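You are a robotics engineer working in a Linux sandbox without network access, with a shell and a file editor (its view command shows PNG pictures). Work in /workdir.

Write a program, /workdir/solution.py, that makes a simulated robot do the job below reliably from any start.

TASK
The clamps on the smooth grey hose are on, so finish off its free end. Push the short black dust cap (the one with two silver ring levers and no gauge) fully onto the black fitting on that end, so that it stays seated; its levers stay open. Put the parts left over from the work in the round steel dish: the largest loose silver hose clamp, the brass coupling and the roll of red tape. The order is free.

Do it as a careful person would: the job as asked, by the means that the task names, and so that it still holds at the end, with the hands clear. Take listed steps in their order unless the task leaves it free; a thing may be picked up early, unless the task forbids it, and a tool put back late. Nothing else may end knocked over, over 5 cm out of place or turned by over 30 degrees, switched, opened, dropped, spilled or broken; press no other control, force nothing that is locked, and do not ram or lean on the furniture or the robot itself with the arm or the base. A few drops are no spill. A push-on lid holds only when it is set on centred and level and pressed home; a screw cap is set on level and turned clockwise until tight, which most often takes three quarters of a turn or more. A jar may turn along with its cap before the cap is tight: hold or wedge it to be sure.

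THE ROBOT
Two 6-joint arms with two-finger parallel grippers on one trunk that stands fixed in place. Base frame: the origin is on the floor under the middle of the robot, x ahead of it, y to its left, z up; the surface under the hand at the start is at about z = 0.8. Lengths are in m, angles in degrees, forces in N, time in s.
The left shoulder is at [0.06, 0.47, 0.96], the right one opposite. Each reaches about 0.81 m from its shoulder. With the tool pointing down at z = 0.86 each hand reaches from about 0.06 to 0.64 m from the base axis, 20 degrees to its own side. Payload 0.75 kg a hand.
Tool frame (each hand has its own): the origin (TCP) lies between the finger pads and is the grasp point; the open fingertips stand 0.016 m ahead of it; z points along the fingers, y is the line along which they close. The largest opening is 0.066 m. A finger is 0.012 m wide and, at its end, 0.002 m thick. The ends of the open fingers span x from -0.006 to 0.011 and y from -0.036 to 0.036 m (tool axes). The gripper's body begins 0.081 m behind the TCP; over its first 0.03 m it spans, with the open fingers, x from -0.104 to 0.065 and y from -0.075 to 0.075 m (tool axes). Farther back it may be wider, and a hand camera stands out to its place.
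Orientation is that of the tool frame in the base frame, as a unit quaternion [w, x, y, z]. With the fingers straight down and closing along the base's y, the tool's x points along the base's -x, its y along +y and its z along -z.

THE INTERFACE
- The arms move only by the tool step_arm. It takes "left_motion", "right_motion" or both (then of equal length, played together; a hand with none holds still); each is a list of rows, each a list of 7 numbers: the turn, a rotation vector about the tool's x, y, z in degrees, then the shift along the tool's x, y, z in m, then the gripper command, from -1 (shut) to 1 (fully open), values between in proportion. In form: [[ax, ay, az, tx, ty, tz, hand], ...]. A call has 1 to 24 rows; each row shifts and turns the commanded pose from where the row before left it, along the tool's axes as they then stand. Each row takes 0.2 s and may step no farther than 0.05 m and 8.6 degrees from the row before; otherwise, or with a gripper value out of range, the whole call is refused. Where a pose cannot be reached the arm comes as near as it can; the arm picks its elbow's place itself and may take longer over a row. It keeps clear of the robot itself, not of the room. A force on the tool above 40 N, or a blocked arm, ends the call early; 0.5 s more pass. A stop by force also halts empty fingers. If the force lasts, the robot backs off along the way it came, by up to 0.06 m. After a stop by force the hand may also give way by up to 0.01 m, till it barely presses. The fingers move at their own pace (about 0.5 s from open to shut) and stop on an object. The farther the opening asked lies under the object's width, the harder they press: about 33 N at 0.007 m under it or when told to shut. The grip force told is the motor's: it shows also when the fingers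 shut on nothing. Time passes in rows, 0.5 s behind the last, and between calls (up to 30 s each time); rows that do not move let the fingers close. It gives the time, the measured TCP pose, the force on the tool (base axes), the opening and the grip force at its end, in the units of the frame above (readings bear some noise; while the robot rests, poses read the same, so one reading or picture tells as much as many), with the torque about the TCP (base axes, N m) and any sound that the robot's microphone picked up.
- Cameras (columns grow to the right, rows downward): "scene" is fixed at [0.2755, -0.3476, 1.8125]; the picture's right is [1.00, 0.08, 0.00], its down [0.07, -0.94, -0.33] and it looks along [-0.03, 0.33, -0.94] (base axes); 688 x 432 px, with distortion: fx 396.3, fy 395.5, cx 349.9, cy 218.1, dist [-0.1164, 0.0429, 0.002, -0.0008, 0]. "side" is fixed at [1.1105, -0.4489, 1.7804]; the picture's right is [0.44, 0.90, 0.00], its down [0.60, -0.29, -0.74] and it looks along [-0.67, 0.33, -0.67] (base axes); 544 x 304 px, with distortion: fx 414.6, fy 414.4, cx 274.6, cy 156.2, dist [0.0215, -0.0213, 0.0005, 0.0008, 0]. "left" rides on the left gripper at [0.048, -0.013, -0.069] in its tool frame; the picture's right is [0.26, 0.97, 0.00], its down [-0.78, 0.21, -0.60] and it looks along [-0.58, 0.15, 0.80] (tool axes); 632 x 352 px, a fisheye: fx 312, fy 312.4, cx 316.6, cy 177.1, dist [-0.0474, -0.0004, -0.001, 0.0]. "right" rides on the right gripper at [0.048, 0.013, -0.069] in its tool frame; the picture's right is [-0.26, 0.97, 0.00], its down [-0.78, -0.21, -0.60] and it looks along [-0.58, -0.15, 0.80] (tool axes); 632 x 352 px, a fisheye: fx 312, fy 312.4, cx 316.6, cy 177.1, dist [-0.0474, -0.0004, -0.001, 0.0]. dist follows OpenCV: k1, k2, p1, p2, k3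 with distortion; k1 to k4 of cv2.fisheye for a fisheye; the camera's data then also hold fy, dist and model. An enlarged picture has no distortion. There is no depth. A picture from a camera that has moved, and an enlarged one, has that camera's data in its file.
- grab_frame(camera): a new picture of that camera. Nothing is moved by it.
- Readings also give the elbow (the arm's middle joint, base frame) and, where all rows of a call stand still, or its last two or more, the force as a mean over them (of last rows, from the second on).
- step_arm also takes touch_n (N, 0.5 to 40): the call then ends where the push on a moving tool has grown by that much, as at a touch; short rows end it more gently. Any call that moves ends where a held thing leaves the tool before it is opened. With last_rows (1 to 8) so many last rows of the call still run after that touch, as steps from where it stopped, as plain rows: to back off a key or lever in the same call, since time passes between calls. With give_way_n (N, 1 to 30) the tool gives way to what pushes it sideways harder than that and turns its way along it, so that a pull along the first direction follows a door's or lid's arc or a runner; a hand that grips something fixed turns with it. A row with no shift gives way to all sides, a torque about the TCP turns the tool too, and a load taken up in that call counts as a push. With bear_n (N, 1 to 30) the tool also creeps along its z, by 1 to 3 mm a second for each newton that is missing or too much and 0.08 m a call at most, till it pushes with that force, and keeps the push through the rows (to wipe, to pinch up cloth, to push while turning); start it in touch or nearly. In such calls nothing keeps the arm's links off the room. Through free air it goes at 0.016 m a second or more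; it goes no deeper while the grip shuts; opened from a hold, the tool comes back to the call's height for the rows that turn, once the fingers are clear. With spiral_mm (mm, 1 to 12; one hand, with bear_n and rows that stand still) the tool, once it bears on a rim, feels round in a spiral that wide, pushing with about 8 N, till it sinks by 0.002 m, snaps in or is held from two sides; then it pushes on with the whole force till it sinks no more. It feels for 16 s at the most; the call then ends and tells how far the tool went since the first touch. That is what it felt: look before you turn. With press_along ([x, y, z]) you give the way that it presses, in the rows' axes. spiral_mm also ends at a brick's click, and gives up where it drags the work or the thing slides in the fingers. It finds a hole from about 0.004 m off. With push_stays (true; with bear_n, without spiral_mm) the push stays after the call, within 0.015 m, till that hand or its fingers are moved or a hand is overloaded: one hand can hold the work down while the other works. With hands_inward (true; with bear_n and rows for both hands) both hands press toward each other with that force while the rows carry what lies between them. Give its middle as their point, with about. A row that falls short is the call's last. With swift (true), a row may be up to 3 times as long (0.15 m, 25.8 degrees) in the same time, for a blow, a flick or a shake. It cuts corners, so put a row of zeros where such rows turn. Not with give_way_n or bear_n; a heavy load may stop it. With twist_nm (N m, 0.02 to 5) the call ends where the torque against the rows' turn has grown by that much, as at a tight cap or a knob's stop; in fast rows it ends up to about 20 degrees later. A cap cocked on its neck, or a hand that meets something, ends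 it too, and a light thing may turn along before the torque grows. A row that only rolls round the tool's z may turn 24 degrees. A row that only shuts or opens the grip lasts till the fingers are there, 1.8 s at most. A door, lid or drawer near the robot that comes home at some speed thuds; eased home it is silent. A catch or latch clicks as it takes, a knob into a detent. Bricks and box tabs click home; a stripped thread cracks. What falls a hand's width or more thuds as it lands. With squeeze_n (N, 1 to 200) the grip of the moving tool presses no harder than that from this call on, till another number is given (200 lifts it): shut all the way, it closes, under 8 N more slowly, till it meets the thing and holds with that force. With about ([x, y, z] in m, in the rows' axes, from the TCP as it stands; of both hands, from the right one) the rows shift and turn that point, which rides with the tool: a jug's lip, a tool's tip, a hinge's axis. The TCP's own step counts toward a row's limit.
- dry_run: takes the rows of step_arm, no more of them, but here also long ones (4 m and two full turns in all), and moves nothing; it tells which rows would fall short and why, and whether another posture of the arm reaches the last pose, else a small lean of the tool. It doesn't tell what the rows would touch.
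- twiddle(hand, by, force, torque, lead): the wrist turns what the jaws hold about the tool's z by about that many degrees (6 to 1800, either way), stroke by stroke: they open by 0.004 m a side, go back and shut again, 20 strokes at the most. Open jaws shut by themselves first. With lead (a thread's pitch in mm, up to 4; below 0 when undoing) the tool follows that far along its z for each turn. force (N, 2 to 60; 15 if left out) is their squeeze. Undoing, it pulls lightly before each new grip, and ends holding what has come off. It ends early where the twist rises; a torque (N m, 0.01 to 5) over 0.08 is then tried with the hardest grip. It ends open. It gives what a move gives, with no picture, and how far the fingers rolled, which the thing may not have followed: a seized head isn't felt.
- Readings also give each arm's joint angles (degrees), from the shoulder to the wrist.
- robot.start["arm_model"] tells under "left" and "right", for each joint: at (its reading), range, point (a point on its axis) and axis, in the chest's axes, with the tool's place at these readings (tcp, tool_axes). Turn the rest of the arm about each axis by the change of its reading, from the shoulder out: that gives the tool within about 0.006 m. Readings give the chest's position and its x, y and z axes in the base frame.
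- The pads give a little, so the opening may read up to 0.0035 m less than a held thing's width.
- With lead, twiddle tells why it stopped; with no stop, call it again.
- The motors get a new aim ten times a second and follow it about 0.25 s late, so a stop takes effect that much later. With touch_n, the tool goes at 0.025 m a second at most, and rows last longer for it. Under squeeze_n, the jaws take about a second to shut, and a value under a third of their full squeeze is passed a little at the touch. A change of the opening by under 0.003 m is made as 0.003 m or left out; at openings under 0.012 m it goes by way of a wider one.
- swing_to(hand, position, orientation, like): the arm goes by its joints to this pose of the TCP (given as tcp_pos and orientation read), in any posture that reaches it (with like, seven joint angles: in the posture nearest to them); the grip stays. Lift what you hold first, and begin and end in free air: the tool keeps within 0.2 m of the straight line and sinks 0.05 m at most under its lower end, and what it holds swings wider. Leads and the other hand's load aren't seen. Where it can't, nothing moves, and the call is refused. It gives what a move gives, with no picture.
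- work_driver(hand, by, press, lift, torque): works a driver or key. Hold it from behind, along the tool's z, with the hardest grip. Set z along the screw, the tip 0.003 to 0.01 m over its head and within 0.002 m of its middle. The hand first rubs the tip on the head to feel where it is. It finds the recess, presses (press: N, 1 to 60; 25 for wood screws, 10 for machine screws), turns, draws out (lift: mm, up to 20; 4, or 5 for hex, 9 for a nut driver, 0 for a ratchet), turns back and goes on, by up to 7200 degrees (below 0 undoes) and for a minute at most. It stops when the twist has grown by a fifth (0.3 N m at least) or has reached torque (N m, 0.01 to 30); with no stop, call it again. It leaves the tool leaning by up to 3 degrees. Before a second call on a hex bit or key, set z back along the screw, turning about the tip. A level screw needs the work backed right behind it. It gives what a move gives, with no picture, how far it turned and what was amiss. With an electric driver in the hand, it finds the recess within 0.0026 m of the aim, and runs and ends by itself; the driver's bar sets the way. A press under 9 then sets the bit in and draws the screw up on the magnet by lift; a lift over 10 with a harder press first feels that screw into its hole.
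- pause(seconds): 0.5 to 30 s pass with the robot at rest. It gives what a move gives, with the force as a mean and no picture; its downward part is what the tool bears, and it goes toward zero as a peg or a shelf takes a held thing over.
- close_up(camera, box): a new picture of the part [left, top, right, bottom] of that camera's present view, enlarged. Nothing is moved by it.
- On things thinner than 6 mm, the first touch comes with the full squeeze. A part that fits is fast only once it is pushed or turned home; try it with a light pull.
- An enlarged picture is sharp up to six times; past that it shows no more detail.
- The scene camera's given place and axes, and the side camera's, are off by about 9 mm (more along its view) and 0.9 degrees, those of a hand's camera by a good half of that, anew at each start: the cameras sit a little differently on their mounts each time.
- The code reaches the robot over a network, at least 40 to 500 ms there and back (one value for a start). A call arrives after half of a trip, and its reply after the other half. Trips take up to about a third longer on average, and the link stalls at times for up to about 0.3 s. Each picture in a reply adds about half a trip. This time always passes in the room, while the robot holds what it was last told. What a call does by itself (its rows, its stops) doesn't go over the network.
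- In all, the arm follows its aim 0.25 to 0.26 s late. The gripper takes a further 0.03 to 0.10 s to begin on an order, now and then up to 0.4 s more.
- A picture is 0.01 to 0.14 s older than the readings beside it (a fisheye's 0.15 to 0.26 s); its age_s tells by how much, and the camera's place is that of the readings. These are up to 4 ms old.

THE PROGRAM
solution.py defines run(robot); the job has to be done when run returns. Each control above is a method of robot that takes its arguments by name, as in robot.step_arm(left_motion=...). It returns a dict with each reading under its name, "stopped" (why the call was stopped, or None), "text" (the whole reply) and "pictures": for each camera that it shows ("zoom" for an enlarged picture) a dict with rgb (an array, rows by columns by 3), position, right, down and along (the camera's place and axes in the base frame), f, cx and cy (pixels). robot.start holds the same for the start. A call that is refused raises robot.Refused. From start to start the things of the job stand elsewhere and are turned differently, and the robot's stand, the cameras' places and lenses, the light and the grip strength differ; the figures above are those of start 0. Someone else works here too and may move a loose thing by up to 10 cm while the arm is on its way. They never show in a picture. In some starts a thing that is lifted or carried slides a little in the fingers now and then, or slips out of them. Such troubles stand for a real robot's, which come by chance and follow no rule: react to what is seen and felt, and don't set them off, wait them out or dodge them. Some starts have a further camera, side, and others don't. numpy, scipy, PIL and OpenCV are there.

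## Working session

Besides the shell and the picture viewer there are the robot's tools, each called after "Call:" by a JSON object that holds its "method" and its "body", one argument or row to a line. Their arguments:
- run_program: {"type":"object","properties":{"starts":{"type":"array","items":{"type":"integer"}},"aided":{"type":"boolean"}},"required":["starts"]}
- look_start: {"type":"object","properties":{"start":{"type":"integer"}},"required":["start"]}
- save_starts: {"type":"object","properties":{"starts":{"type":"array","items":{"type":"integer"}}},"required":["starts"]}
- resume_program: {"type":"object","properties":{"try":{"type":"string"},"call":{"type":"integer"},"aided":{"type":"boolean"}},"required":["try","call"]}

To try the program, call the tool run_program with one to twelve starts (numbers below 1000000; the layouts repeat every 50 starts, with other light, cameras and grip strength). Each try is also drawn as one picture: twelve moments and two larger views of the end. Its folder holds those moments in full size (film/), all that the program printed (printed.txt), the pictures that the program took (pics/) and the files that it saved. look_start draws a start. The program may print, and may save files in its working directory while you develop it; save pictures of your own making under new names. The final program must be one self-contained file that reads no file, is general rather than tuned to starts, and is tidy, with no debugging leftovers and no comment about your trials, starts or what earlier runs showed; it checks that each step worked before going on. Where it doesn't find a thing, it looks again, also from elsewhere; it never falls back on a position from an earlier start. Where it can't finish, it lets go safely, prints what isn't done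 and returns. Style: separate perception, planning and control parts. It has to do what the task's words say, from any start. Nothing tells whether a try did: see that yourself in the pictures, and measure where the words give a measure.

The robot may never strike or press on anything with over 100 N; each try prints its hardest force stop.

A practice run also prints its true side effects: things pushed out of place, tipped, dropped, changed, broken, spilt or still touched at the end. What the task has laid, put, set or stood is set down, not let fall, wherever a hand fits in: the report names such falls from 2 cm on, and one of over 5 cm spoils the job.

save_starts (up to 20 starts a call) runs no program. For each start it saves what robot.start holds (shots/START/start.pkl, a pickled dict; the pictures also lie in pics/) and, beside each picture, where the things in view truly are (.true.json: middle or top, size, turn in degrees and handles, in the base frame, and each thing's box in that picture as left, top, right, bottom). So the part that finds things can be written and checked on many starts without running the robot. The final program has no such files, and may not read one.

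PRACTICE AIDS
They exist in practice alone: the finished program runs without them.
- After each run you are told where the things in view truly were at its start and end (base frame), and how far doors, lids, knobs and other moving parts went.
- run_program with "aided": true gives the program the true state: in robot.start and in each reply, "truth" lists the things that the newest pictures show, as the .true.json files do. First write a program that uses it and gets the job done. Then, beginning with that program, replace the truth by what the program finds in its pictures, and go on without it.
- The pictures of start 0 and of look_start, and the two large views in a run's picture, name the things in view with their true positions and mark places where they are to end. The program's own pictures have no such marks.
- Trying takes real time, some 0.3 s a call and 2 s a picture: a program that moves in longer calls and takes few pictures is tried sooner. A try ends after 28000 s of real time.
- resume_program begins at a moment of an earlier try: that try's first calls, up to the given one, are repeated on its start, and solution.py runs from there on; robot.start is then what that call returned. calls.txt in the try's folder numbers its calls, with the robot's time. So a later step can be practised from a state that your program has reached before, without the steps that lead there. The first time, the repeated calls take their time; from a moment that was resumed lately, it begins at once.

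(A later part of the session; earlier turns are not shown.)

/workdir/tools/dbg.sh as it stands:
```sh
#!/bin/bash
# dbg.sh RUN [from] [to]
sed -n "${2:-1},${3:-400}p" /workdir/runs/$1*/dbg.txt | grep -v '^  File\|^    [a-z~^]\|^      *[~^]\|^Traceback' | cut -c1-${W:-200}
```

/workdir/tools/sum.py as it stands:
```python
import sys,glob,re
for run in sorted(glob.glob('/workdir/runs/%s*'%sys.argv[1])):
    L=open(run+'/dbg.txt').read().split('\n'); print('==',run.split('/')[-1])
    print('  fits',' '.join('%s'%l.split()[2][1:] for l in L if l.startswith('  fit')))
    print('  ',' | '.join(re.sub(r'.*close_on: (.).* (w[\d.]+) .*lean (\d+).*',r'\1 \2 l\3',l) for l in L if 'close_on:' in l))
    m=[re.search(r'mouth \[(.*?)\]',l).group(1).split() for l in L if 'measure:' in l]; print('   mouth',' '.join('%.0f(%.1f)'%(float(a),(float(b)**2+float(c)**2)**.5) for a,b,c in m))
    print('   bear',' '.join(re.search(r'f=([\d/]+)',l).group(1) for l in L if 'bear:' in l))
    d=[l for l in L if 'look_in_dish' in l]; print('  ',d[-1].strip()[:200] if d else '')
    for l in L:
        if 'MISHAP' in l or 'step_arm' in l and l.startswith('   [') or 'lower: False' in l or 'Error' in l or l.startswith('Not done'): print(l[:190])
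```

Call:
{"method": "run_program", "body": {
  "starts": [118,101,106,107,109,110,124,128,136]
}}

```text
start 118: the program ran to its end; ended at 346 s after 223 calls; force stops 0; side effects: none; picture: runs/036_start118/film.png
truly, at the start (base frame, m): wide hose clamp middle [0.451, 0.085, 0.805], turned 65.0 degrees; steel parts dish middle [0.346, 0.281, 0.821], turned -116.0 degrees; cam adapter middle [0.478, -0.28, 0.817], turned -132.0 degrees; brass coupling middle [0.309, 0.071, 0.814], turned 151.0 degrees; insulating tape middle [0.268, -0.059, 0.809], turned -132.0 degrees; dust cap second cam lever middle [0.341, -0.054, 0.818], turned to 125.0 degrees (shut 0.0, open 125.0); dust cap middle [0.369, -0.02, 0.818], turned 90.0 degrees; dust cap first cam lever middle [0.341, 0.015, 0.818], turned to 125.0 degrees (shut 0.0, open 125.0); rear clamp screw middle [0.484, -0.309, 0.827], turned to 0.0 degrees (shut 0.0, open 1980.0); wide clamp screw middle [0.448, 0.109, 0.805], turned to -0.0 degrees (shut 0.0, open 720.0); nut driver middle [0.528, 0.022, 0.816], turned 94.0 degrees; outlet hose middle [0.608, -0.268, 0.847]; gauge coupler first cam lever middle [0.509, 0.241, 0.818], turned to 0.0 degrees (shut 0.0, open 125.0); test valve lever middle [0.516, 0.315, 0.845], turned to 0.0 degrees (shut 0.0, open 90.0); gauge coupler middle [0.532, 0.29, 0.827], turned -177.0 degrees; timber offcut middle [0.64, -0.264, 0.818], turned 90.0 degrees
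truly, at the end (base frame, m): wide hose clamp middle [0.33, 0.257, 0.819], turned 24.0 degrees; steel parts dish middle [0.345, 0.284, 0.821], turned -115.0 degrees; cam adapter middle [0.478, -0.286, 0.817], turned -131.0 degrees; brass coupling middle [0.376, 0.286, 0.828], turned -125.0 degrees; insulating tape middle [0.333, 0.312, 0.823], turned -141.0 degrees; wide clamp screw middle [0.343, 0.276, 0.819], turned to 0.0 degrees (shut 0.0, open 720.0); dust cap first cam lever middle [0.456, -0.306, 0.823], turned to 125.0 degrees (shut 0.0, open 125.0); rear clamp screw middle [0.485, -0.314, 0.828], turned to 0.7 degrees (shut 0.0, open 1980.0); test valve lever middle [0.516, 0.315, 0.845], turned to 0.0 degrees (shut 0.0, open 90.0); dust cap middle [0.456, -0.261, 0.821], turned -130.0 degrees; dust cap second cam lever middle [0.5, -0.253, 0.819], turned to 125.0 degrees (shut 0.0, open 125.0); gauge coupler middle [0.532, 0.29, 0.827], turned -177.0 degrees; gauge coupler first cam lever middle [0.509, 0.241, 0.818], turned to 0.0 degrees (shut 0.0, open 125.0); outlet hose middle [0.609, -0.269, 0.848]; gauge coupler second cam lever middle [0.56, 0.243, 0.818], turned to 0.0 degrees (shut 0.0, open 125.0); clamp tray middle [0.65, 0.365, 0.815], turned 90.0 degrees
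truly, parts that move: dust cap second cam lever turns from 0 (shut) to 125 (open) degrees: 125 at the start, 125 to 125 on the way, 125 at the end; dust cap first cam lever turns from 0 (shut) to 125 (open) degrees: 125 at the start, 125 to 125 on the way, 125 at the end; rear clamp screw turns from 0 (shut) to 1980 (open) degrees: 0 at the start, 0 to 0.7 on the way, 0.7 at the end; wide clamp screw turns from 0 (shut) to 720 (open) degrees: -0 at the start, -0 to -0 on the way, 0 at the end; gauge coupler first cam lever turns from 0 (shut) to 125 (open) degrees: 0 at the start, 0 to 0 on the way, 0 at the end; test valve lever turns from 0 (shut) to 90 (open) degrees: 0 at the start, 0 to 0 on the way, 0 at the end; gauge coupler second cam lever turns from 0 (shut) to 125 (open) degrees: 0 at the start, 0 to 0 on the way, 0 at the end; gauge needle turns from 0 (shut) to 270 (open) degrees: 0 at the start, 0 to 0 on the way, 0 at the end

start 101: the program ran to its end; ended at 431 s after 247 calls; force stops 0; side effects: none; picture: runs/036_start101/film.png
truly, at the start (base frame, m): wide hose clamp middle [0.396, 0.135, 0.805], turned 11.0 degrees; steel parts dish middle [0.344, 0.273, 0.821], turned -71.0 degrees; cam adapter middle [0.478, -0.231, 0.817], turned -132.0 degrees; brass coupling middle [0.273, 0.064, 0.814], turned -123.0 degrees; insulating tape middle [0.304, -0.171, 0.809], turned 28.0 degrees; dust cap first cam lever middle [0.341, 0.064, 0.818], turned to 125.0 degrees (shut 0.0, open 125.0); dust cap middle [0.369, 0.03, 0.818], turned 90.0 degrees; wide clamp screw middle [0.414, 0.151, 0.805], turned to -0.0 degrees (shut 0.0, open 720.0); dust cap second cam lever middle [0.341, -0.004, 0.818], turned to 125.0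 degrees (shut 0.0, open 125.0); rear clamp screw middle [0.484, -0.259, 0.827], turned to 0.0 degrees (shut 0.0, open 1980.0); nut driver middle [0.528, 0.072, 0.816], turned 94.0 degrees; gauge coupler first cam lever middle [0.509, 0.291, 0.818], turned to 0.0 degrees (shut 0.0, open 125.0); outlet hose middle [0.608, -0.218, 0.847]; gauge coupler second cam lever middle [0.56, 0.293, 0.818], turned to 0.0 degrees (shut 0.0, open 125.0); test valve lever middle [0.516, 0.365, 0.845], turned to 0.0 degrees (shut 0.0, open 90.0); gauge coupler middle [0.532, 0.34, 0.827], turned -177.0 degrees
truly, at the end (base frame, m): wide hose clamp middle [0.327, 0.242, 0.819], turned -110.0 degrees; steel parts dish middle [0.344, 0.273, 0.821], turned -71.0 degrees; cam adapter middle [0.478, -0.234, 0.817], turned -131.0 degrees; brass coupling middle [0.375, 0.263, 0.828], turned -104.0 degrees; insulating tape middle [0.331, 0.3, 0.823], turned 69.0 degrees; test valve lever middle [0.516, 0.365, 0.845], turned to 0.0 degrees (shut 0.0, open 90.0); wide clamp screw middle [0.331, 0.218, 0.819], turned to 0.0 degrees (shut 0.0, open 720.0); battery plug middle [0.585, 0.637, 0.893], turned 90.0 degrees; dust cap first cam lever middle [0.456, -0.253, 0.831], turned to 125.0 degrees (shut 0.0, open 125.0); gauge coupler middle [0.532, 0.34, 0.827], turned -177.0 degrees; rear clamp screw middle [0.485, -0.263, 0.828], turned to 1.0 degrees (shut 0.0, open 1980.0); gauge coupler first cam lever middle [0.509, 0.291, 0.818], turned to 0.0 degrees (shut 0.0, open 125.0); pump rocker switch middle [0.581, 0.694, 0.869], turned to -12.0 degrees (shut -12.0, open 12.0); worn rubber gasket middle [0.605, 0.55, 0.802], turned 90.0 degrees; dust cap middle [0.456, -0.21, 0.821], turned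 -131.0 degrees; gauge coupler second cam lever middle [0.56, 0.293, 0.818], turned to 0.0 degrees (shut 0.0, open 125.0)
truly, parts that move: dust cap first cam lever turns from 0 (shut) to 125 (open) degrees: 125 at the start, 125 to 125 on the way, 125 at the end; wide clamp screw turns from 0 (shut) to 720 (open) degrees: -0 at the start, -0 to -0 on the way, 0 at the end; dust cap second cam lever turns from 0 (shut) to 125 (open) degrees: 125 at the start, 125 to 125 on the way, 125 at the end; rear clamp screw turns from 0 (shut) to 1980 (open) degrees: 0 at the start, 0 to 1 on the way, 1 at the end; gauge coupler first cam lever turns from 0 (shut) to 125 (open) degrees: 0 at the start, 0 to 0 on the way, 0 at the end; gauge coupler second cam lever turns from 0 (shut) to 125 (open) degrees: 0 at the start, 0 to 0 on the way, 0 at the end; test valve lever turns from 0 (shut) to 90 (open) degrees: 0 at the start, 0 to 0 on the way, 0 at the end; pump rocker switch turns from -12 (shut) to 12 (open) degrees: -12 at the start, -12 to -12 on the way, -12 at the end
While dealing with the brass coupling: the left hand lost sight of the brass coupling.

start 106: the program ran to its end; ended at 339 s after 217 calls; force stops 0; side effects: none; picture: runs/036_start106/film.png
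truly, at the start (base frame, m): wide hose clamp middle [0.441, -0.014, 0.805], turned 96.0 degrees; steel parts dish middle [0.35, 0.23, 0.821], turned 90.0 degrees; cam adapter middle [0.478, -0.281, 0.817], turned -132.0 degrees; brass coupling middle [0.259, -0.011, 0.814], turned 72.0 degrees; insulating tape middle [0.328, -0.105, 0.809], turned -157.0 degrees; dust cap second cam lever middle [0.341, -0.054, 0.818], turned to 125.0 degrees (shut 0.0, open 125.0); dust cap first cam lever middle [0.341, 0.014, 0.818], turned to 125.0 degrees (shut 0.0, open 125.0); dust cap middle [0.369, -0.02, 0.818], turned 90.0 degrees; wide clamp screw middle [0.426, 0.005, 0.805], turned to -0.0 degrees (shut 0.0, open 720.0); nut driver middle [0.528, 0.022, 0.816], turned 94.0 degrees; gauge coupler first cam lever middle [0.509, 0.241, 0.818], turned to 0.0 degrees (shut 0.0, open 125.0); rear clamp screw middle [0.484, -0.309, 0.827], turned to 0.0 degrees (shut 0.0, open 1980.0); test valve lever middle [0.516, 0.315, 0.845], turned to 0.0 degrees (shut 0.0, open 90.0); gauge coupler middle [0.532, 0.29, 0.827], turned -177.0 degrees; gauge coupler second cam lever middle [0.56, 0.243, 0.818], turned to 0.0 degrees (shut 0.0, open 125.0); outlet hose middle [0.608, -0.268, 0.847]
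truly, at the end (base frame, m): wide hose clamp middle [0.337, 0.202, 0.819], turned 155.0 degrees; steel parts dish middle [0.35, 0.23, 0.821], turned 90.0 degrees; cam adapter middle [0.478, -0.286, 0.817], turned -130.0 degrees; brass coupling middle [0.384, 0.226, 0.828], turned 78.0 degrees; insulating tape middle [0.343, 0.26, 0.823], turned -151.0 degrees; dust cap first cam lever middle [0.455, -0.307, 0.822], turned to 125.0 degrees (shut 0.0, open 125.0); rear clamp screw middle [0.485, -0.315, 0.828], turned to 0.3 degrees (shut 0.0, open 1980.0); battery plug middle [0.585, 0.587, 0.893], turned 90.0 degrees; test valve lever middle [0.516, 0.315, 0.845], turned to 0.0 degrees (shut 0.0, open 90.0); dust cap middle [0.456, -0.262, 0.821], turned -130.0 degrees; gauge coupler middle [0.532, 0.29, 0.827], turned -177.0 degrees; dust cap second cam lever middle [0.499, -0.254, 0.82], turned to 125.0 degrees (shut 0.0, open 125.0); worn rubber gasket middle [0.605, 0.5, 0.802], turned 90.0 degrees; gauge coupler first cam lever middle [0.509, 0.241, 0.818], turned to 0.0 degrees (shut 0.0, open 125.0); spare clamp screw middle [0.61, 0.346, 0.809], turned to 0.0 degrees (shut 0.0, open 720.0); hose clamp middle [0.622, 0.36, 0.809], turned -170.0 degrees
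truly, parts that move: dust cap second cam lever turns from 0 (shut) to 125 (open) degrees: 125 at the start, 125 to 125 on the way, 125 at the end; dust cap first cam lever turns from 0 (shut) to 125 (open) degrees: 125 at the start, 125 to 125 on the way, 125 at the end; wide clamp screw turns from 0 (shut) to 720 (open) degrees: -0 at the start, -0 to -0 on the way, 0 at the end; gauge coupler first cam lever turns from 0 (shut) to 125 (open) degrees: 0 at the start, 0 to 0 on the way, 0 at the end; rear clamp screw turns from 0 (shut) to 1980 (open) degrees: 0 at the start, 0 to 0.3 on the way, 0.3 at the end; test valve lever turns from 0 (shut) to 90 (open) degrees: 0 at the start, 0 to 0 on the way, 0 at the end; gauge coupler second cam lever turns from 0 (shut) to 125 (open) degrees: 0 at the start, 0 to 0 on the way, 0 at the end; spare clamp screw turns from 0 (shut) to 720 (open) degrees: 0 at the start, 0 to 0 on the way, 0 at the end

start 107: the program ran to its end; ended at 389 s after 238 calls; force stops 0; side effects: none; picture: runs/036_start107/film.png
truly, at the start (base frame, m): wide hose clamp middle [0.449, -0.011, 0.805], turned -118.0 degrees; steel parts dish middle [0.395, 0.239, 0.821], turned 64.0 degrees; cam adapter middle [0.478, -0.33, 0.817], turned -132.0 degrees; brass coupling middle [0.306, 0.006, 0.814], turned 116.0 degrees; insulating tape middle [0.257, -0.182, 0.809], turned 2.0 degrees; dust cap first cam lever middle [0.341, -0.036, 0.818], turned to 125.0 degrees (shut 0.0, open 125.0); dust cap middle [0.37, -0.07, 0.818], turned 90.0 degrees; gauge coupler first cam lever middle [0.509, 0.191, 0.818], turned to 0.0 degrees (shut 0.0, open 125.0); wide clamp screw middle [0.45, -0.035, 0.805], turned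 to -0.0 degrees (shut 0.0, open 720.0); test valve lever middle [0.516, 0.265, 0.845], turned to 0.0 degrees (shut 0.0, open 90.0); nut driver middle [0.528, -0.028, 0.816], turned 94.0 degrees; dust cap second cam lever middle [0.341, -0.105, 0.818], turned to 125.0 degrees (shut 0.0, open 125.0); gauge coupler middle [0.532, 0.24, 0.827], turned -177.0 degrees; gauge coupler second cam lever middle [0.56, 0.193, 0.818], turned to 0.0 degrees (shut 0.0, open 125.0); rear clamp screw middle [0.484, -0.359, 0.827], turned to 0.0 degrees (shut 0.0, open 1980.0); hose clamp middle [0.622, 0.311, 0.809], turned -170.0 degrees
truly, at the end (base frame, m): wide hose clamp middle [0.381, 0.207, 0.819], turned 24.0 degrees; steel parts dish middle [0.395, 0.239, 0.821], turned 64.0 degrees; cam adapter middle [0.478, -0.339, 0.817], turned -129.0 degrees; brass coupling middle [0.427, 0.24, 0.828], turned -120.0 degrees; insulating tape middle [0.379, 0.265, 0.823], turned 42.0 degrees; dust cap first cam lever middle [0.456, -0.359, 0.827], turned to 125.0 degrees (shut 0.0, open 125.0); dust cap middle [0.455, -0.315, 0.821], turned -129.0 degrees; battery plug middle [0.585, 0.538, 0.893], turned 90.0 degrees; pump rocker switch middle [0.581, 0.595, 0.869], turned to -12.0 degrees (shut -12.0, open 12.0); dust cap second cam lever middle [0.499, -0.306, 0.815], turned to 125.0 degrees (shut 0.0, open 125.0); wide clamp screw middle [0.395, 0.226, 0.819], turned to 0.0 degrees (shut 0.0, open 720.0); battery isolator knob middle [0.579, 0.661, 0.877], turned to 0.0 degrees (shut 0.0, open 90.0); test valve lever middle [0.516, 0.265, 0.845], turned to 0.0 degrees (shut 0.0, open 90.0); battery lead middle [0.644, 0.643, 0.987]; worn rubber gasket middle [0.605, 0.45, 0.802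], turned 90.0 degrees; outlet hose middle [0.609, -0.32, 0.848]
truly, parts that move: dust cap first cam lever turns from 0 (shut) to 125 (open) degrees: 125 at the start, 125 to 125 on the way, 125 at the end; gauge coupler first cam lever turns from 0 (shut) to 125 (open) degrees: 0 at the start, 0 to 0 on the way, 0 at the end; wide clamp screw turns from 0 (shut) to 720 (open) degrees: -0 at the start, -0 to -0 on the way, 0 at the end; test valve lever turns from 0 (shut) to 90 (open) degrees: 0 at the start, 0 to 0 on the way, 0 at the end; dust cap second cam lever turns from 0 (shut) to 125 (open) degrees: 125 at the start, 125 to 125 on the way, 125 at the end; gauge coupler second cam lever turns from 0 (shut) to 125 (open) degrees: 0 at the start, 0 to 0 on the way, 0 at the end; rear clamp screw turns from 0 (shut) to 1980 (open) degrees: 0 at the start, 0 to 3.7 on the way, 3.7 at the end; pump rocker switch turns from -12 (shut) to 12 (open) degrees: -12 at the start, -12 to -12 on the way, -12 at the end

start 109: the program ran to its end; ended at 415 s after 262 calls; force stops 0; side effects: none; picture: runs/036_start109/film.png
truly, at the start (base frame, m): wide hose clamp middle [0.457, -0.061, 0.805], turned 8.0 degrees; steel parts dish middle [0.379, 0.189, 0.821], turned 24.0 degrees; cam adapter middle [0.478, -0.331, 0.817], turned -132.0 degrees; brass coupling middle [0.274, 0.02, 0.814], turned -50.0 degrees; insulating tape middle [0.302, -0.213, 0.809], turned 177.0 degrees; dust cap second cam lever middle [0.341, -0.104, 0.818], turned to 125.0 degrees (shut 0.0, open 125.0); dust cap middle [0.369, -0.07, 0.818], turned 90.0 degrees; dust cap first cam lever middle [0.341, -0.036, 0.818], turned to 125.0 degrees (shut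 0.0, open 125.0); rear clamp screw middle [0.484, -0.359, 0.827], turned to 0.0 degrees (shut 0.0, open 1980.0); outlet hose middle [0.608, -0.318, 0.847]; nut driver middle [0.528, -0.028, 0.816], turned 94.0 degrees; gauge coupler first cam lever middle [0.509, 0.191, 0.818], turned to 0.0 degrees (shut 0.0, open 125.0); timber offcut middle [0.64, -0.314, 0.818], turned 90.0 degrees; test valve lever middle [0.516, 0.265, 0.845], turned to 0.0 degrees (shut 0.0, open 90.0); gauge coupler middle [0.532, 0.24, 0.827], turned -177.0 degrees; gauge coupler second cam lever middle [0.56, 0.193, 0.818], turned to 0.0 degrees (shut 0.0, open 125.0)
truly, at the end (base frame, m): wide hose clamp middle [0.365, 0.16, 0.819], turned 29.0 degrees; steel parts dish middle [0.379, 0.189, 0.821], turned 24.0 degrees; cam adapter middle [0.478, -0.334, 0.817], turned -131.0 degrees; brass coupling middle [0.414, 0.188, 0.828], turned -121.0 degrees; insulating tape middle [0.372, 0.219, 0.823], turned -172.0 degrees; dust cap first cam lever middle [0.455, -0.353, 0.825], turned to 125.0 degrees (shut 0.0, open 125.0); battery plug middle [0.585, 0.537, 0.893], turned 90.0 degrees; dust cap middle [0.457, -0.309, 0.821], turned -131.0 degrees; dust cap second cam lever middle [0.5, -0.302, 0.816], turned to 125.0 degrees (shut 0.0, open 125.0); test valve lever middle [0.516, 0.265, 0.845], turned to 0.0 degrees (shut 0.0, open 90.0); battery lead middle [0.644, 0.643, 0.987]; worn rubber gasket middle [0.605, 0.45, 0.802], turned 90.0 degrees; wide clamp screw middle [0.378, 0.181, 0.819], turned to 0.0 degrees (shut 0.0, open 720.0); gauge needle middle [0.533, 0.219, 0.855], turned to 0.0 degrees (shut 0.0, open 270.0); outlet hose middle [0.608, -0.319, 0.848]; gauge coupler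 middle [0.532, 0.24, 0.827], turned -177.0 degrees
truly, parts that move: dust cap second cam lever turns from 0 (shut) to 125 (open) degrees: 125 at the start, 125 to 125 on the way, 125 at the end; dust cap first cam lever turns from 0 (shut) to 125 (open) degrees: 125 at the start, 125 to 125 on the way, 125 at the end; rear clamp screw turns from 0 (shut) to 1980 (open) degrees: 0 at the start, 0 to 0 on the way, 0 at the end; gauge coupler first cam lever turns from 0 (shut) to 125 (open) degrees: 0 at the start, 0 to 0 on the way, 0 at the end; test valve lever turns from 0 (shut) to 90 (open) degrees: 0 at the start, 0 to 0 on the way, 0 at the end; gauge coupler second cam lever turns from 0 (shut) to 125 (open) degrees: 0 at the start, 0 to 0 on the way, 0 at the end; battery isolator knob turns from 0 (shut) to 90 (open) degrees: 0 at the start, 0 to 0 on the way, 0 at the end; spare clamp screw turns from 0 (shut) to 720 (open) degrees: 0 at the start, 0 to 0 on the way, 0 at the end

start 110: the program ran to its end; ended at 507 s after 335 calls; force stops 0; side effects: none; picture: runs/036_start110/film.png
truly, at the start (base frame, m): wide hose clamp middle [0.501, 0.074, 0.805], turned 95.0 degrees; steel parts dish middle [0.423, 0.289, 0.821], turned 89.0 degrees; cam adapter middle [0.528, -0.281, 0.817], turned -132.0 degrees; brass coupling middle [0.399, 0.072, 0.814], turned 36.0 degrees; insulating tape middle [0.357, -0.131, 0.809], turned 110.0 degrees; dust cap second cam lever middle [0.391, -0.054, 0.818], turned to 125.0 degrees (shut 0.0, open 125.0); dust cap middle [0.419, -0.02, 0.818], turned 90.0 degrees; dust cap first cam lever middle [0.391, 0.014, 0.818], turned to 125.0 degrees (shut 0.0, open 125.0); wide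 clamp screw middle [0.487, 0.093, 0.805], turned to -0.0 degrees (shut 0.0, open 720.0); nut driver middle [0.578, 0.022, 0.816], turned 94.0 degrees; outlet hose middle [0.658, -0.268, 0.847]; gauge coupler first cam lever middle [0.559, 0.241, 0.818], turned to 0.0 degrees (shut 0.0, open 125.0); test valve lever middle [0.566, 0.315, 0.845], turned to 0.0 degrees (shut 0.0, open 90.0); gauge coupler middle [0.582, 0.29, 0.827], turned -177.0 degrees; timber offcut middle [0.69, -0.264, 0.818], turned 90.0 degrees; gauge coupler second cam lever middle [0.61, 0.243, 0.818], turned to 0.0 degrees (shut 0.0, open 125.0)
truly, at the end (base frame, m): wide hose clamp middle [0.395, 0.263, 0.819], turned 13.0 degrees; steel parts dish middle [0.414, 0.293, 0.821], turned 84.0 degrees; cam adapter middle [0.527, -0.285, 0.817], turned -130.0 degrees; brass coupling middle [0.448, 0.296, 0.828], turned -133.0 degrees; insulating tape middle [0.399, 0.318, 0.823], turned 116.0 degrees; wide clamp screw middle [0.413, 0.28, 0.819], turned to 0.0 degrees (shut 0.0, open 720.0); dust cap first cam lever middle [0.505, -0.305, 0.827], turned to 125.0 degrees (shut 0.0, open 125.0); rear clamp screw middle [0.534, -0.314, 0.828], turned to 0.0 degrees (shut 0.0, open 1980.0); test valve lever middle [0.566, 0.315, 0.845], turned to 0.0 degrees (shut 0.0, open 90.0); battery plug middle [0.635, 0.587, 0.893], turned 90.0 degrees; dust cap middle [0.505, -0.261, 0.821], turned -130.0 degrees; pump rocker switch middle [0.631, 0.644, 0.869], turned to -12.0 degrees (shut -12.0, open 12.0); gauge needle middle [0.583, 0.269, 0.855], turned to 0.0 degrees (shut 0.0, open 270.0); dust cap second cam lever middle [0.548, -0.253, 0.814], turned to 125.0 degrees (shut 0.0, open 125.0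); gauge coupler middle [0.582, 0.29, 0.827], turned -177.0 degrees; worn rubber gasket middle [0.655, 0.5, 0.802], turned 90.0 degrees
truly, parts that move: dust cap second cam lever turns from 0 (shut) to 125 (open) degrees: 125 at the start, 125 to 125 on the way, 125 at the end; dust cap first cam lever turns from 0 (shut) to 125 (open) degrees: 125 at the start, 125 to 125 on the way, 125 at the end; wide clamp screw turns from 0 (shut) to 720 (open) degrees: -0 at the start, -0 to -0 on the way, 0 at the end; gauge coupler first cam lever turns from 0 (shut) to 125 (open) degrees: 0 at the start, 0 to 0 on the way, 0 at the end; test valve lever turns from 0 (shut) to 90 (open) degrees: 0 at the start, 0 to 0 on the way, 0 at the end; gauge coupler second cam lever turns from 0 (shut) to 125 (open) degrees: 0 at the start, 0 to 0 on the way, 0 at the end; pump rocker switch turns from -12 (shut) to 12 (open) degrees: -12 at the start, -12 to -12 on the way, -12 at the end; rear clamp screw turns from 0 (shut) to 1980 (open) degrees: 0 at the start, 0 to 0 on the way, 0 at the end
While dealing with the red tape: the right hand lost sight of the red tape.
While dealing with the red tape: something is under the red tape.
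While dealing with the red tape: something is under the red tape.

start 124: the program ran to its end; ended at 370 s after 228 calls; force stops 0; side effects: none; picture: runs/036_start124/film.png
truly, at the start (base frame, m): wide hose clamp middle [0.435, 0.053, 0.805], turned 16.0 degrees; steel parts dish middle [0.383, 0.197, 0.821], turned -36.0 degrees; cam adapter middle [0.478, -0.33, 0.817], turned -132.0 degrees; brass coupling middle [0.298, -0.04, 0.814], turned 155.0 degrees; insulating tape middle [0.291, -0.177, 0.809], turned -39.0 degrees; dust cap first cam lever middle [0.341, -0.035, 0.818], turned to 125.0 degrees (shut 0.0, open 125.0); dust cap middle [0.369, -0.07, 0.818], turned 90.0 degrees; dust cap second cam lever middle [0.341, -0.104, 0.818], turned to 125.0 degrees (shut 0.0, open 125.0); nut driver middle [0.528, -0.028, 0.816], turned 94.0 degrees; gauge coupler first cam lever middle [0.509, 0.191, 0.818], turned to 0.0 degrees (shut 0.0, open 125.0); test valve lever middle [0.516, 0.265, 0.845], turned to 0.0 degrees (shut 0.0, open 90.0); rear clamp screw middle [0.484, -0.359, 0.827], turned to 0.0 degrees (shut 0.0, open 1980.0); gauge coupler middle [0.532, 0.24, 0.827], turned -177.0 degrees; gauge coupler second cam lever middle [0.56, 0.193, 0.818], turned to 0.0 degrees (shut 0.0, open 125.0); outlet hose middle [0.608, -0.318, 0.847]
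truly, at the end (base frame, m): wide hose clamp middle [0.378, 0.164, 0.819], turned -84.0 degrees; steel parts dish middle [0.383, 0.197, 0.821], turned -36.0 degrees; cam adapter middle [0.478, -0.338, 0.817], turned -129.0 degrees; brass coupling middle [0.42, 0.204, 0.828], turned -107.0 degrees; insulating tape middle [0.371, 0.225, 0.823], turned 15.0 degrees; dust cap first cam lever middle [0.456, -0.359, 0.826], turned to 125.0 degrees (shut 0.0, open 125.0); rear clamp screw middle [0.485, -0.366, 0.828], turned to 0.0 degrees (shut 0.0, open 1980.0); dust cap middle [0.455, -0.314, 0.821], turned -129.0 degrees; dust cap second cam lever middle [0.499, -0.306, 0.816], turned to 125.0 degrees (shut 0.0, open 125.0); test valve lever middle [0.516, 0.265, 0.845], turned to 0.0 degrees (shut 0.0, open 90.0); gauge needle middle [0.533, 0.219, 0.855], turned to 0.0 degrees (shut 0.0, open 270.0); outlet hose middle [0.609, -0.32, 0.848]; gauge coupler middle [0.532, 0.24, 0.827], turned -177.0 degrees; wide clamp screw middle [0.393, 0.145, 0.819], turned to 0.0 degrees (shut 0.0, open 720.0); gauge coupler first cam lever middle [0.509, 0.191, 0.818], turned to 0.0 degrees (shut 0.0, open 125.0); hose clamp middle [0.622, 0.311, 0.809], turned -170.0 degrees
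truly, parts that move: dust cap first cam lever turns from 0 (shut) to 125 (open) degrees: 125 at the start, 125 to 125 on the way, 125 at the end; dust cap second cam lever turns from 0 (shut) to 125 (open) degrees: 125 at the start, 125 to 125 on the way, 125 at the end; gauge coupler first cam lever turns from 0 (shut) to 125 (open) degrees: 0 at the start, 0 to 0 on the way, 0 at the end; test valve lever turns from 0 (shut) to 90 (open) degrees: 0 at the start, 0 to 0 on the way, 0 at the end; rear clamp screw turns from 0 (shut) to 1980 (open) degrees: 0 at the start, 0 to 0 on the way, 0 at the end; gauge coupler second cam lever turns from 0 (shut) to 125 (open) degrees: 0 at the start, 0 to 0 on the way, 0 at the end; wide clamp screw turns from 0 (shut) to 720 (open) degrees: -0 at the start, -0 to -0 on the way, 0 at the end; gauge needle turns from 0 (shut) to 270 (open) degrees: 0 at the start, 0 to 0 on the way, 0 at the end

start 128: the program ran to its end; ended at 361 s after 203 calls; force stops 0; side effects: none; picture: runs/036_start128/film.png
truly, at the start (base frame, m): wide hose clamp middle [0.444, 0.04, 0.805], turned 54.0 degrees; steel parts dish middle [0.373, 0.243, 0.821], turned -52.0 degrees; cam adapter middle [0.478, -0.281, 0.817], turned -132.0 degrees; brass coupling middle [0.314, 0.047, 0.814], turned 48.0 degrees; insulating tape middle [0.285, -0.053, 0.809], turned 21.0 degrees; dust cap second cam lever middle [0.341, -0.055, 0.818], turned to 125.0 degrees (shut 0.0, open 125.0); dust cap middle [0.369, -0.02, 0.819], turned 90.0 degrees; dust cap first cam lever middle [0.341, 0.014, 0.819], turned to 125.0 degrees (shut 0.0, open 125.0); gauge coupler first cam lever middle [0.509, 0.241, 0.818], turned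 to 0.0 degrees (shut 0.0, open 125.0); wide clamp screw middle [0.446, 0.064, 0.805], turned to -0.0 degrees (shut 0.0, open 720.0); test valve lever middle [0.516, 0.315, 0.845], turned to 0.0 degrees (shut 0.0, open 90.0); gauge coupler middle [0.532, 0.29, 0.827], turned -177.0 degrees; gauge coupler second cam lever middle [0.56, 0.243, 0.818], turned to 0.0 degrees (shut 0.0, open 125.0); nut driver middle [0.528, 0.022, 0.816], turned 94.0 degrees; rear clamp screw middle [0.484, -0.309, 0.827], turned to 0.0 degrees (shut 0.0, open 1980.0); outlet hose middle [0.608, -0.268, 0.847]
truly, at the end (base frame, m): wide hose clamp middle [0.354, 0.216, 0.819], turned 18.0 degrees; steel parts dish middle [0.372, 0.244, 0.821], turned -52.0 degrees; cam adapter middle [0.478, -0.286, 0.817], turned -131.0 degrees; brass coupling middle [0.402, 0.236, 0.828], turned 73.0 degrees; insulating tape middle [0.352, 0.267, 0.823], turned 34.0 degrees; dust cap first cam lever middle [0.456, -0.305, 0.826], turned to 125.0 degrees (shut 0.0, open 125.0); battery plug middle [0.585, 0.587, 0.893], turned 90.0 degrees; rear clamp screw middle [0.485, -0.314, 0.828], turned to 1.7 degrees (shut 0.0, open 1980.0); test valve lever middle [0.516, 0.315, 0.845], turned to 0.0 degrees (shut 0.0, open 90.0); wide clamp screw middle [0.369, 0.234, 0.819], turned to 0.0 degrees (shut 0.0, open 720.0); dust cap middle [0.457, -0.261, 0.821], turned -131.0 degrees; pump rocker switch middle [0.581, 0.644, 0.869], turned to -12.0 degrees (shut -12.0, open 12.0); gauge coupler middle [0.532, 0.29, 0.827], turned -177.0 degrees; worn rubber gasket middle [0.605, 0.5, 0.802], turned 90.0 degrees; dust cap second cam lever middle [0.5, -0.254, 0.815], turned to 125.0 degrees (shut 0.0, open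 125.0); gauge coupler first cam lever middle [0.509, 0.241, 0.818], turned to 0.0 degrees (shut 0.0, open 125.0)
truly, parts that move: dust cap second cam lever turns from 0 (shut) to 125 (open) degrees: 125 at the start, 125 to 125 on the way, 125 at the end; dust cap first cam lever turns from 0 (shut) to 125 (open) degrees: 125 at the start, 125 to 125 on the way, 125 at the end; gauge coupler first cam lever turns from 0 (shut) to 125 (open) degrees: 0 at the start, 0 to 0 on the way, 0 at the end; wide clamp screw turns from 0 (shut) to 720 (open) degrees: -0 at the start, -0 to -0 on the way, 0 at the end; test valve lever turns from 0 (shut) to 90 (open) degrees: 0 at the start, 0 to 0 on the way, 0 at the end; gauge coupler second cam lever turns from 0 (shut) to 125 (open) degrees: 0 at the start, 0 to 0 on the way, 0 at the end; rear clamp screw turns from 0 (shut) to 1980 (open) degrees: 0 at the start, 0 to 1.7 on the way, 1.7 at the end; pump rocker switch turns from -12 (shut) to 12 (open) degrees: -12 at the start, -12 to -12 on the way, -12 at the end

start 136: the program ran to its end; ended at 394 s after 237 calls; force stops 0; side effects: none; picture: runs/036_start136/film.png
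truly, at the start (base frame, m): wide hose clamp middle [0.373, 0.044, 0.805], turned -104.0 degrees; steel parts dish middle [0.354, 0.214, 0.821], turned 75.0 degrees; cam adapter middle [0.478, -0.33, 0.817], turned -132.0 degrees; brass coupling middle [0.257, -0.018, 0.814], turned 66.0 degrees; insulating tape middle [0.28, -0.193, 0.809], turned 67.0 degrees; dust cap first cam lever middle [0.341, -0.035, 0.818], turned to 125.0 degrees (shut 0.0, open 125.0); wide clamp screw middle [0.38, 0.021, 0.805], turned to -0.0 degrees (shut 0.0, open 720.0); dust cap middle [0.369, -0.07, 0.818], turned 90.0 degrees; dust cap second cam lever middle [0.341, -0.104, 0.818], turned to 125.0 degrees (shut 0.0, open 125.0); nut driver middle [0.528, -0.028, 0.816], turned 94.0 degrees; gauge coupler first cam lever middle [0.509, 0.191, 0.818], turned to 0.0 degrees (shut 0.0, open 125.0); test valve lever middle [0.516, 0.265, 0.845], turned to 0.0 degrees (shut 0.0, open 90.0); gauge coupler middle [0.532, 0.24, 0.827], turned -177.0 degrees; gauge coupler second cam lever middle [0.56, 0.193, 0.818], turned to 0.0 degrees (shut 0.0, open 125.0)
truly, at the end (base frame, m): wide hose clamp middle [0.335, 0.189, 0.819], turned 12.0 degrees; steel parts dish middle [0.354, 0.214, 0.821], turned 75.0 degrees; cam adapter middle [0.477, -0.335, 0.817], turned -130.0 degrees; brass coupling middle [0.388, 0.207, 0.828], turned 73.0 degrees; insulating tape middle [0.34, 0.241, 0.823], turned 66.0 degrees; dust cap first cam lever middle [0.454, -0.355, 0.826], turned to 125.0 degrees (shut 0.0, open 125.0); dust cap middle [0.455, -0.311, 0.821], turned -130.0 degrees; battery plug middle [0.585, 0.538, 0.893], turned 90.0 degrees; pump rocker switch middle [0.581, 0.595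, 0.869], turned to -12.0 degrees (shut -12.0, open 12.0); dust cap second cam lever middle [0.498, -0.303, 0.816], turned to 125.0 degrees (shut 0.0, open 125.0); wide clamp screw middle [0.353, 0.205, 0.819], turned to 0.0 degrees (shut 0.0, open 720.0); battery isolator knob middle [0.579, 0.661, 0.877], turned to 0.0 degrees (shut 0.0, open 90.0); test valve lever middle [0.516, 0.265, 0.845], turned to 0.0 degrees (shut 0.0, open 90.0); battery lead middle [0.644, 0.643, 0.987]; worn rubber gasket middle [0.605, 0.45, 0.802], turned 90.0 degrees; outlet hose middle [0.608, -0.319, 0.848]
truly, parts that move: dust cap first cam lever turns from 0 (shut) to 125 (open) degrees: 125 at the start, 125 to 125 on the way, 125 at the end; wide clamp screw turns from 0 (shut) to 720 (open) degrees: -0 at the start, -0 to -0 on the way, 0 at the end; dust cap second cam lever turns from 0 (shut) to 125 (open) degrees: 125 at the start, 125 to 125 on the way, 125 at the end; gauge coupler first cam lever turns from 0 (shut) to 125 (open) degrees: 0 at the start, 0 to 0 on the way, 0 at the end; test valve lever turns from 0 (shut) to 90 (open) degrees: 0 at the start, 0 to 0 on the way, 0 at the end; gauge coupler second cam lever turns from 0 (shut) to 125 (open) degrees: 0 at the start, 0 to 0 on the way, 0 at the end; pump rocker switch turns from -12 (shut) to 12 (open) degrees: -12 at the start, -12 to -12 on the way, -12 at the end; battery isolator knob turns from 0 (shut) to 90 (open) degrees: 0 at the start, 0 to 0 on the way, 0 at the end
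```

```bash
cd /workdir; grep NEARER runs/036_*/dbg.txt; python3 tools/sum.py 036 | grep -v '^  fits' | grep -v 'look_in_dish\|heard: snap\| | ' | cut -c1-200; W=190 tools/dbg.sh 036_start110 | sed -n '/stow tape/,/hand_over/p'
```

```text
runs/036_start101/dbg.txt:   NEARER stretch 0.525 bend 15 drawn 0.085 -> 0.000
runs/036_start106/dbg.txt:   NEARER stretch 0.560 bend 18 drawn 0.085 -> 0.000
runs/036_start107/dbg.txt:   NEARER stretch 0.575 bend 21 drawn 0.130 -> 0.000
runs/036_start109/dbg.txt:   NEARER stretch 0.574 bend 18 drawn 0.130 -> 0.000
runs/036_start110/dbg.txt:   NEARER stretch 0.568 bend 17 drawn 0.105 -> 0.000
runs/036_start118/dbg.txt:   NEARER stretch 0.588 bend 25 drawn 0.085 -> 0.020
runs/036_start124/dbg.txt:   NEARER stretch 0.571 bend 11 drawn 0.130 -> 0.000
runs/036_start128/dbg.txt:   NEARER stretch 0.566 bend 15 drawn 0.085 -> 0.000
runs/036_start136/dbg.txt:   NEARER stretch 0.579 bend 21 drawn 0.125 -> 0.000
== 036_start101
   mouth 41(7.7) 28(1.6) 21(1.9) 16(1.6) 10(0.5) 5(0.8) 3(0.6) -2(0.1) -4(1.3) -10(1.3) -16(1.1) -22(0.9)
   bear 8/8 14/14 19/19 0/0
   MISHAP in close_on the left hand lost sight of the brass coupling
== 036_start106
   mouth 39(7.2) 29(0.5) 21(2.0) 15(1.0) 10(0.8) 7(0.5) 3(1.0) -1(0.5) -5(0.6) -12(0.8) -16(0.9) -17(0.4)
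   bear 8/8 14/14 19/19 0/0
== 036_start107
   mouth 42(3.3) 27(1.6) 20(1.7) 15(2.0) 9(0.5) 8(1.6) 4(1.8) 4(1.0) -1(0.6) -5(1.0) -12(1.2) -16(1.1) -22(1.2)
   bear 8/8 14/14 19/19 0/0
== 036_start109
   mouth 46(5.9) 26(3.1) 20(1.3) 15(1.7) 10(0.4) 6(1.3) 3(0.6) -2(0.6) -5(0.6) -9(1.4) -17(1.7) -22(0.7)
   bear 8/8 14/14 19/19 0/0
== 036_start110
   mouth 40(18.1) 27(0.6) 21(4.7) 15(1.6) 10(0.9) 4(2.3) 3(1.1) -0(1.9) -4(0.4) -11(0.4) -16(0.3) -18(0.8)
   bear 8/8 14/14 0/0
   MISHAP in close_on the right hand lost sight of the red tape
     [96] lower: False(0.450 0.050 0.822 y-127 p-24)[0.2 1.8 8.5]
   MISHAP in stow something is under the red tape
     [131] lower: False(0.451 0.049 0.822 y-127 p-25)[1.1 2.8 8.5]
   MISHAP in stow something is under the red tape
== 036_start118
   mouth 37(26.2) 42(15.1) 28(3.4) 20(0.7) 15(0.7) 9(1.4) 8(2.1) 3(0.9) -2(0.8) -5(0.8) -10(1.3) -15(2.4) -17(1.2)
   bear 8/8 14/14 19/19 0/0
== 036_start124
   mouth 42(2.2) 28(1.0) 20(2.1) 15(1.5) 8(0.9) 7(0.6) 4(0.4) -0(0.7) -7(0.8) -11(0.8) -16(0.9) -18(1.3)
   bear 8/8 14/14 19/14 0/0
== 036_start128
   mouth 46(3.1) 27(2.9) 22(1.2) 16(2.3) 10(1.5) 6(1.1) 3(0.6) 1(0.4) 2(0.4) -20(1.3) -22(2.3) -22(2.2)
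   bear 8/8 14/14 19/19 0/0
== 036_start136
   mouth 37(6.2) 31(6.9) 18(2.1) 17(4.0) 10(1.6) 6(0.4) 4(0.6) -2(0.9) -6(0.5) -10(0.7) -16(0.7) -18(0.6)
   bear 8/8 14/14 19/19 0/0
[60] stow tape
[61] inspect R tape
     [63] spot: {tape: 0.96, cap: 0.65}(0.349 -0.117 0.800 y0 p0)
  fit15  score 0.78 moved [ 2.1 -3.4 -1. ] [ 3.1  2.2 -0. ] at [ 0.351 -0.12   0.799] yaw 0.0 pitch -2.2
  fit16  score 0.06 moved [-3.5 -2.4 -0.6] [ 0.6 -0.4 -0. ] at [ 0.347 -0.123  0.798] yaw 0.0 pitch -1.7
  fit17  score 0.08 moved [-1.5 18.9  6.5] [-0.7  0.1 -0. ] at [ 0.35  -0.102  0.807] yaw 0.0 pitch -2.3
   MISHAP in close_on the right hand lost sight of the red tape
While dealing with the red tape: the right hand lost sight of the red tape.
[70] look_round [tape] [tape cap]
     [75] search: {cap: 0.94, tape: 0.9} dish(0.424 0.282 0.800 y-0 p0) fitting(0.503 -0.266 0.821 y136 p5) cap(0.385 -0.029 0.818 y180 p0) tape(0.363 -0.217 0.800 y0 p0)
[75] stow tape
[75] inspect R tape
     [78] spot: {tape: 0.96, cap: 0.17}(0.368 -0.191 0.800 y0 p0)
  fit18  score 0.76 moved [  7.5 -11.8   2.8] [ 2.7  0.4 -0. ] at [ 0.375 -0.203  0.803] yaw 0.0 pitch -0.4
  fit19  score 0.74 moved [ 2.8 -3.1  0.4] [-0.3 -0.3 -0. ] at [ 0.378 -0.206  0.803] yaw -0.0 pitch -0.1
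  fit20  score 0.74 moved [ 0.5 -0.9  1.1] [-0.2 -0.1 -0. ] at [ 0.379 -0.207  0.804] yaw -0.0 pitch 0.0
     [88] close_on: R p[ 0.392 -0.228  0.828] off[ 2. -0. -4.] w14.1 q[ 34.  14. 125.  15.  16. -19.] s0.329 lean 26 twist 6 err [1.1 0.  1.1] fz5
     [96] lower: False(0.450 0.050 0.822 y-127 p-24)[0.2 1.8 8.5]
   MISHAP in stow something is under the red tape
While dealing with the red tape: something is under the red tape.
[96] put_back R
     [102] lower: True(0.393 -0.228 0.828 y-141 p-26)[-0.2  0.8  1.4]
     [103] let_go: R p[ 0.393 -0.228  0.828] off[-2. -1. -8.] w28.2 q[ 34.  14. 125.  14.  16. -18.] s0.330
[104] look_round [tape] [tape cap]
     [108] search: {cap: 0.94, tape: 0.91} dish(0.424 0.282 0.800 y-0 p0) fitting(0.503 -0.266 0.821 y136 p5) cap(0.385 -0.029 0.818 y180 p0) tape(0.362 -0.218 0.800 y0 p0)
[108] stow tape
[108] inspect R tape
     [111] spot: {tape: 0.96, cap: 0.18}(0.367 -0.193 0.800 y0 p0)
  fit21  score 0.75 moved [  9.4 -10.8   2.6] [3.  0.1 0. ] at [ 0.376 -0.204  0.803] yaw 0.0 pitch -0.1
  fit22  score 0.74 moved [ 1.4 -4.3  0.3] [-0.6  0.  -0. ] at [ 0.378 -0.208  0.803] yaw 0.0 pitch -0.2
  fit23  score 0.73 moved [ 1.1 -0.8  0.8] [-0.3 -0.3 -0. ] at [ 0.379 -0.209  0.803] yaw -0.0 pitch 0.1
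     [121] close_on: R p[ 0.394 -0.228  0.827] off[-0. -1. -6.] w14.1 q[ 34.  14. 126.  15.  15. -19.] s0.328 lean 26 twist 6 err [2.8 0.  0.3] fz7
     [131] lower: False(0.451 0.049 0.822 y-127 p-25)[1.1 2.8 8.5]
   MISHAP in stow something is under the red tape
While dealing with the red tape: something is under the red tape.
[131] put_back R
     [137] lower: True(0.394 -0.228 0.827 y-141 p-26)[0.3 1.8 0.5]
     [138] let_go: R p[ 0.394 -0.228  0.828] off[-2. -3. -9.] w28.2 q[ 34.  14. 126.  15.  15. -19.] s0.329
[139] look_round [cap fitting] [tape cap]
     [143] search: {fitting: 0.94, cap: 0.94, tape: 0.91} dish(0.424 0.282 0.800 y-0 p0) fitting(0.503 -0.266 0.821 y136 p5) cap(0.385 -0.029 0.818 y180 p0) tape(0.362 -0.220 0.800 y0 p0)
[143] hand_over 
[276] stow tape
[276] inspect R tape
     [279] spot: {tape: 0.97}(0.368 -0.197 0.800 y0 p0)
  fit59  score 0.75 moved [ 4.1 -4.1  2.6] [3.5 1.1 0. ] at [ 0.372 -0.201  0.803] yaw 0.0 pitch -1.0
  fit60  score 0.75 moved [ 0.8 -4.3 -0.1] [-0.2 -0.4  0. ] at [ 0.373 -0.205  0.802] yaw 0.0 pitch -0.7
  fit61  score 0.73 moved [ 1.8 -0.2 -0.5] [-0.1 -0.1  0. ] at [ 0.374 -0.205  0.802] yaw 0.0 pitch -0.5
     [289] close_on: R p[ 0.39  -0.224  0.821] off[-2. -3. -7.] w13.8 q[ 35.  20. 113.   6.  38.  -9.] s0.383 lean 10 twist 5 err [-0.3  0.  -1.6] fz5
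     [295] lower: True(0.403 -0.014 0.818 y-126 p-8)[1.1 1.7 5.9]
     [296] let_go: R p[ 0.404 -0.013  0.821] off[  0.  -4. -12.] w27.5 q[53. 47. 62.  0. 62. -1.] s0.547
[299] inspect L tape
     [301] spot: {tape: 0.97}(0.385 -0.018 0.800 y0 p0)
  fit62  score 0.76 moved [ 0.1 -0.7 -0.1] [-3.6  0.9 -0. ] at [ 0.385 -0.018  0.8  ] yaw -0.0 pitch -0.9
  fit63  score 0.77 moved [0.2 4.2 0.9] [-0.   0.1 -0. ] at [ 0.385 -0.014  0.8  ] yaw -0.0 pitch -1.1
  fit64  score 0.76 moved [ 1.6  0.9 -0.4] [-0.1 -0.  -0. ] at [ 0.387 -0.013  0.8  ] yaw -0.0 pitch -1.0
     [312] close_on: L p[0.403 0.006 0.819] off[ 1.  3. -5.] w13.4 q[53. 47. 64.  2. 59. 13.] s0.544 lean 10 twist 13 err [ 0.2  0.  -1.5] fz6
  fit65  score 0.45 moved [ 0.1  2.  -0.9] [-1.5 -2.4 -0. ] at [0.425 0.282 0.799] yaw 0.1 pitch 2.6
     [323] lower: True(0.412 0.329 0.832 y130 p-8)[ 1.3 -2.2  6.9]
     [324] let_go: L p[0.41  0.328 0.834] off[-4.  7. -9.] w25.6 q[ 20.  15. 118.   6.  41. -35.] s0.362
     [325] put_in_dish: coupling(0.027 0.012 0.827 y-136 p-2) clamp(-0.021 -0.030 0.821 y15 p-0) tape(-0.025 0.020 0.818 y-10 p1)
  fit66  score 0.64 moved [-9.2 -0.9  1.1] [ 1.2  1.5 -0. ] at [0.416 0.281 0.8  ] yaw 0.0 pitch 1.0
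  fit67  score 0.62 moved [ 6.   6.6 -5.3] [-2.8 -1.  11.9] at [0.398 0.306 0.813] yaw 1.8 pitch 1.3
     [329] look_in_dish: coupling(0.027 0.012 0.827 y-136 p-2) clamp(-0.021 -0.030 0.821 y15 p-0) tape(-0.017 0.025 0.813 y2 p1)
  fit68  score 0.63 moved [-0.8  1.8 -0.4] [ 0.   0.2 -0. ] at [0.415 0.283 0.799] yaw 0.0 pitch 0.8
  fit69  score 0.82 moved [-0.9  3.9 -0.7] [-1.  -2.1  0.5] at [0.445 0.293 0.827] yaw -135.5 pitch 0.5
  fit70  score 0.58 moved [ 0.1 -0.3 -0.7] [ 0.1 -0.  -6.5] at [0.394 0.253 0.82 ] yaw 8.6 pitch 0.4
  fit71  score 0.62 moved [ 0.2 -0.7 -0.6] [ 0.2  0.8 -0.2] at [0.397 0.307 0.813] yaw 1.5 pitch 0.5
     [334] look_in_dish: coupling(0.030 0.010 0.827 y-136 p0) clamp(-0.021 -0.030 0.820 y9 p0) tape(-0.017 0.025 0.813 y2 p1)
```

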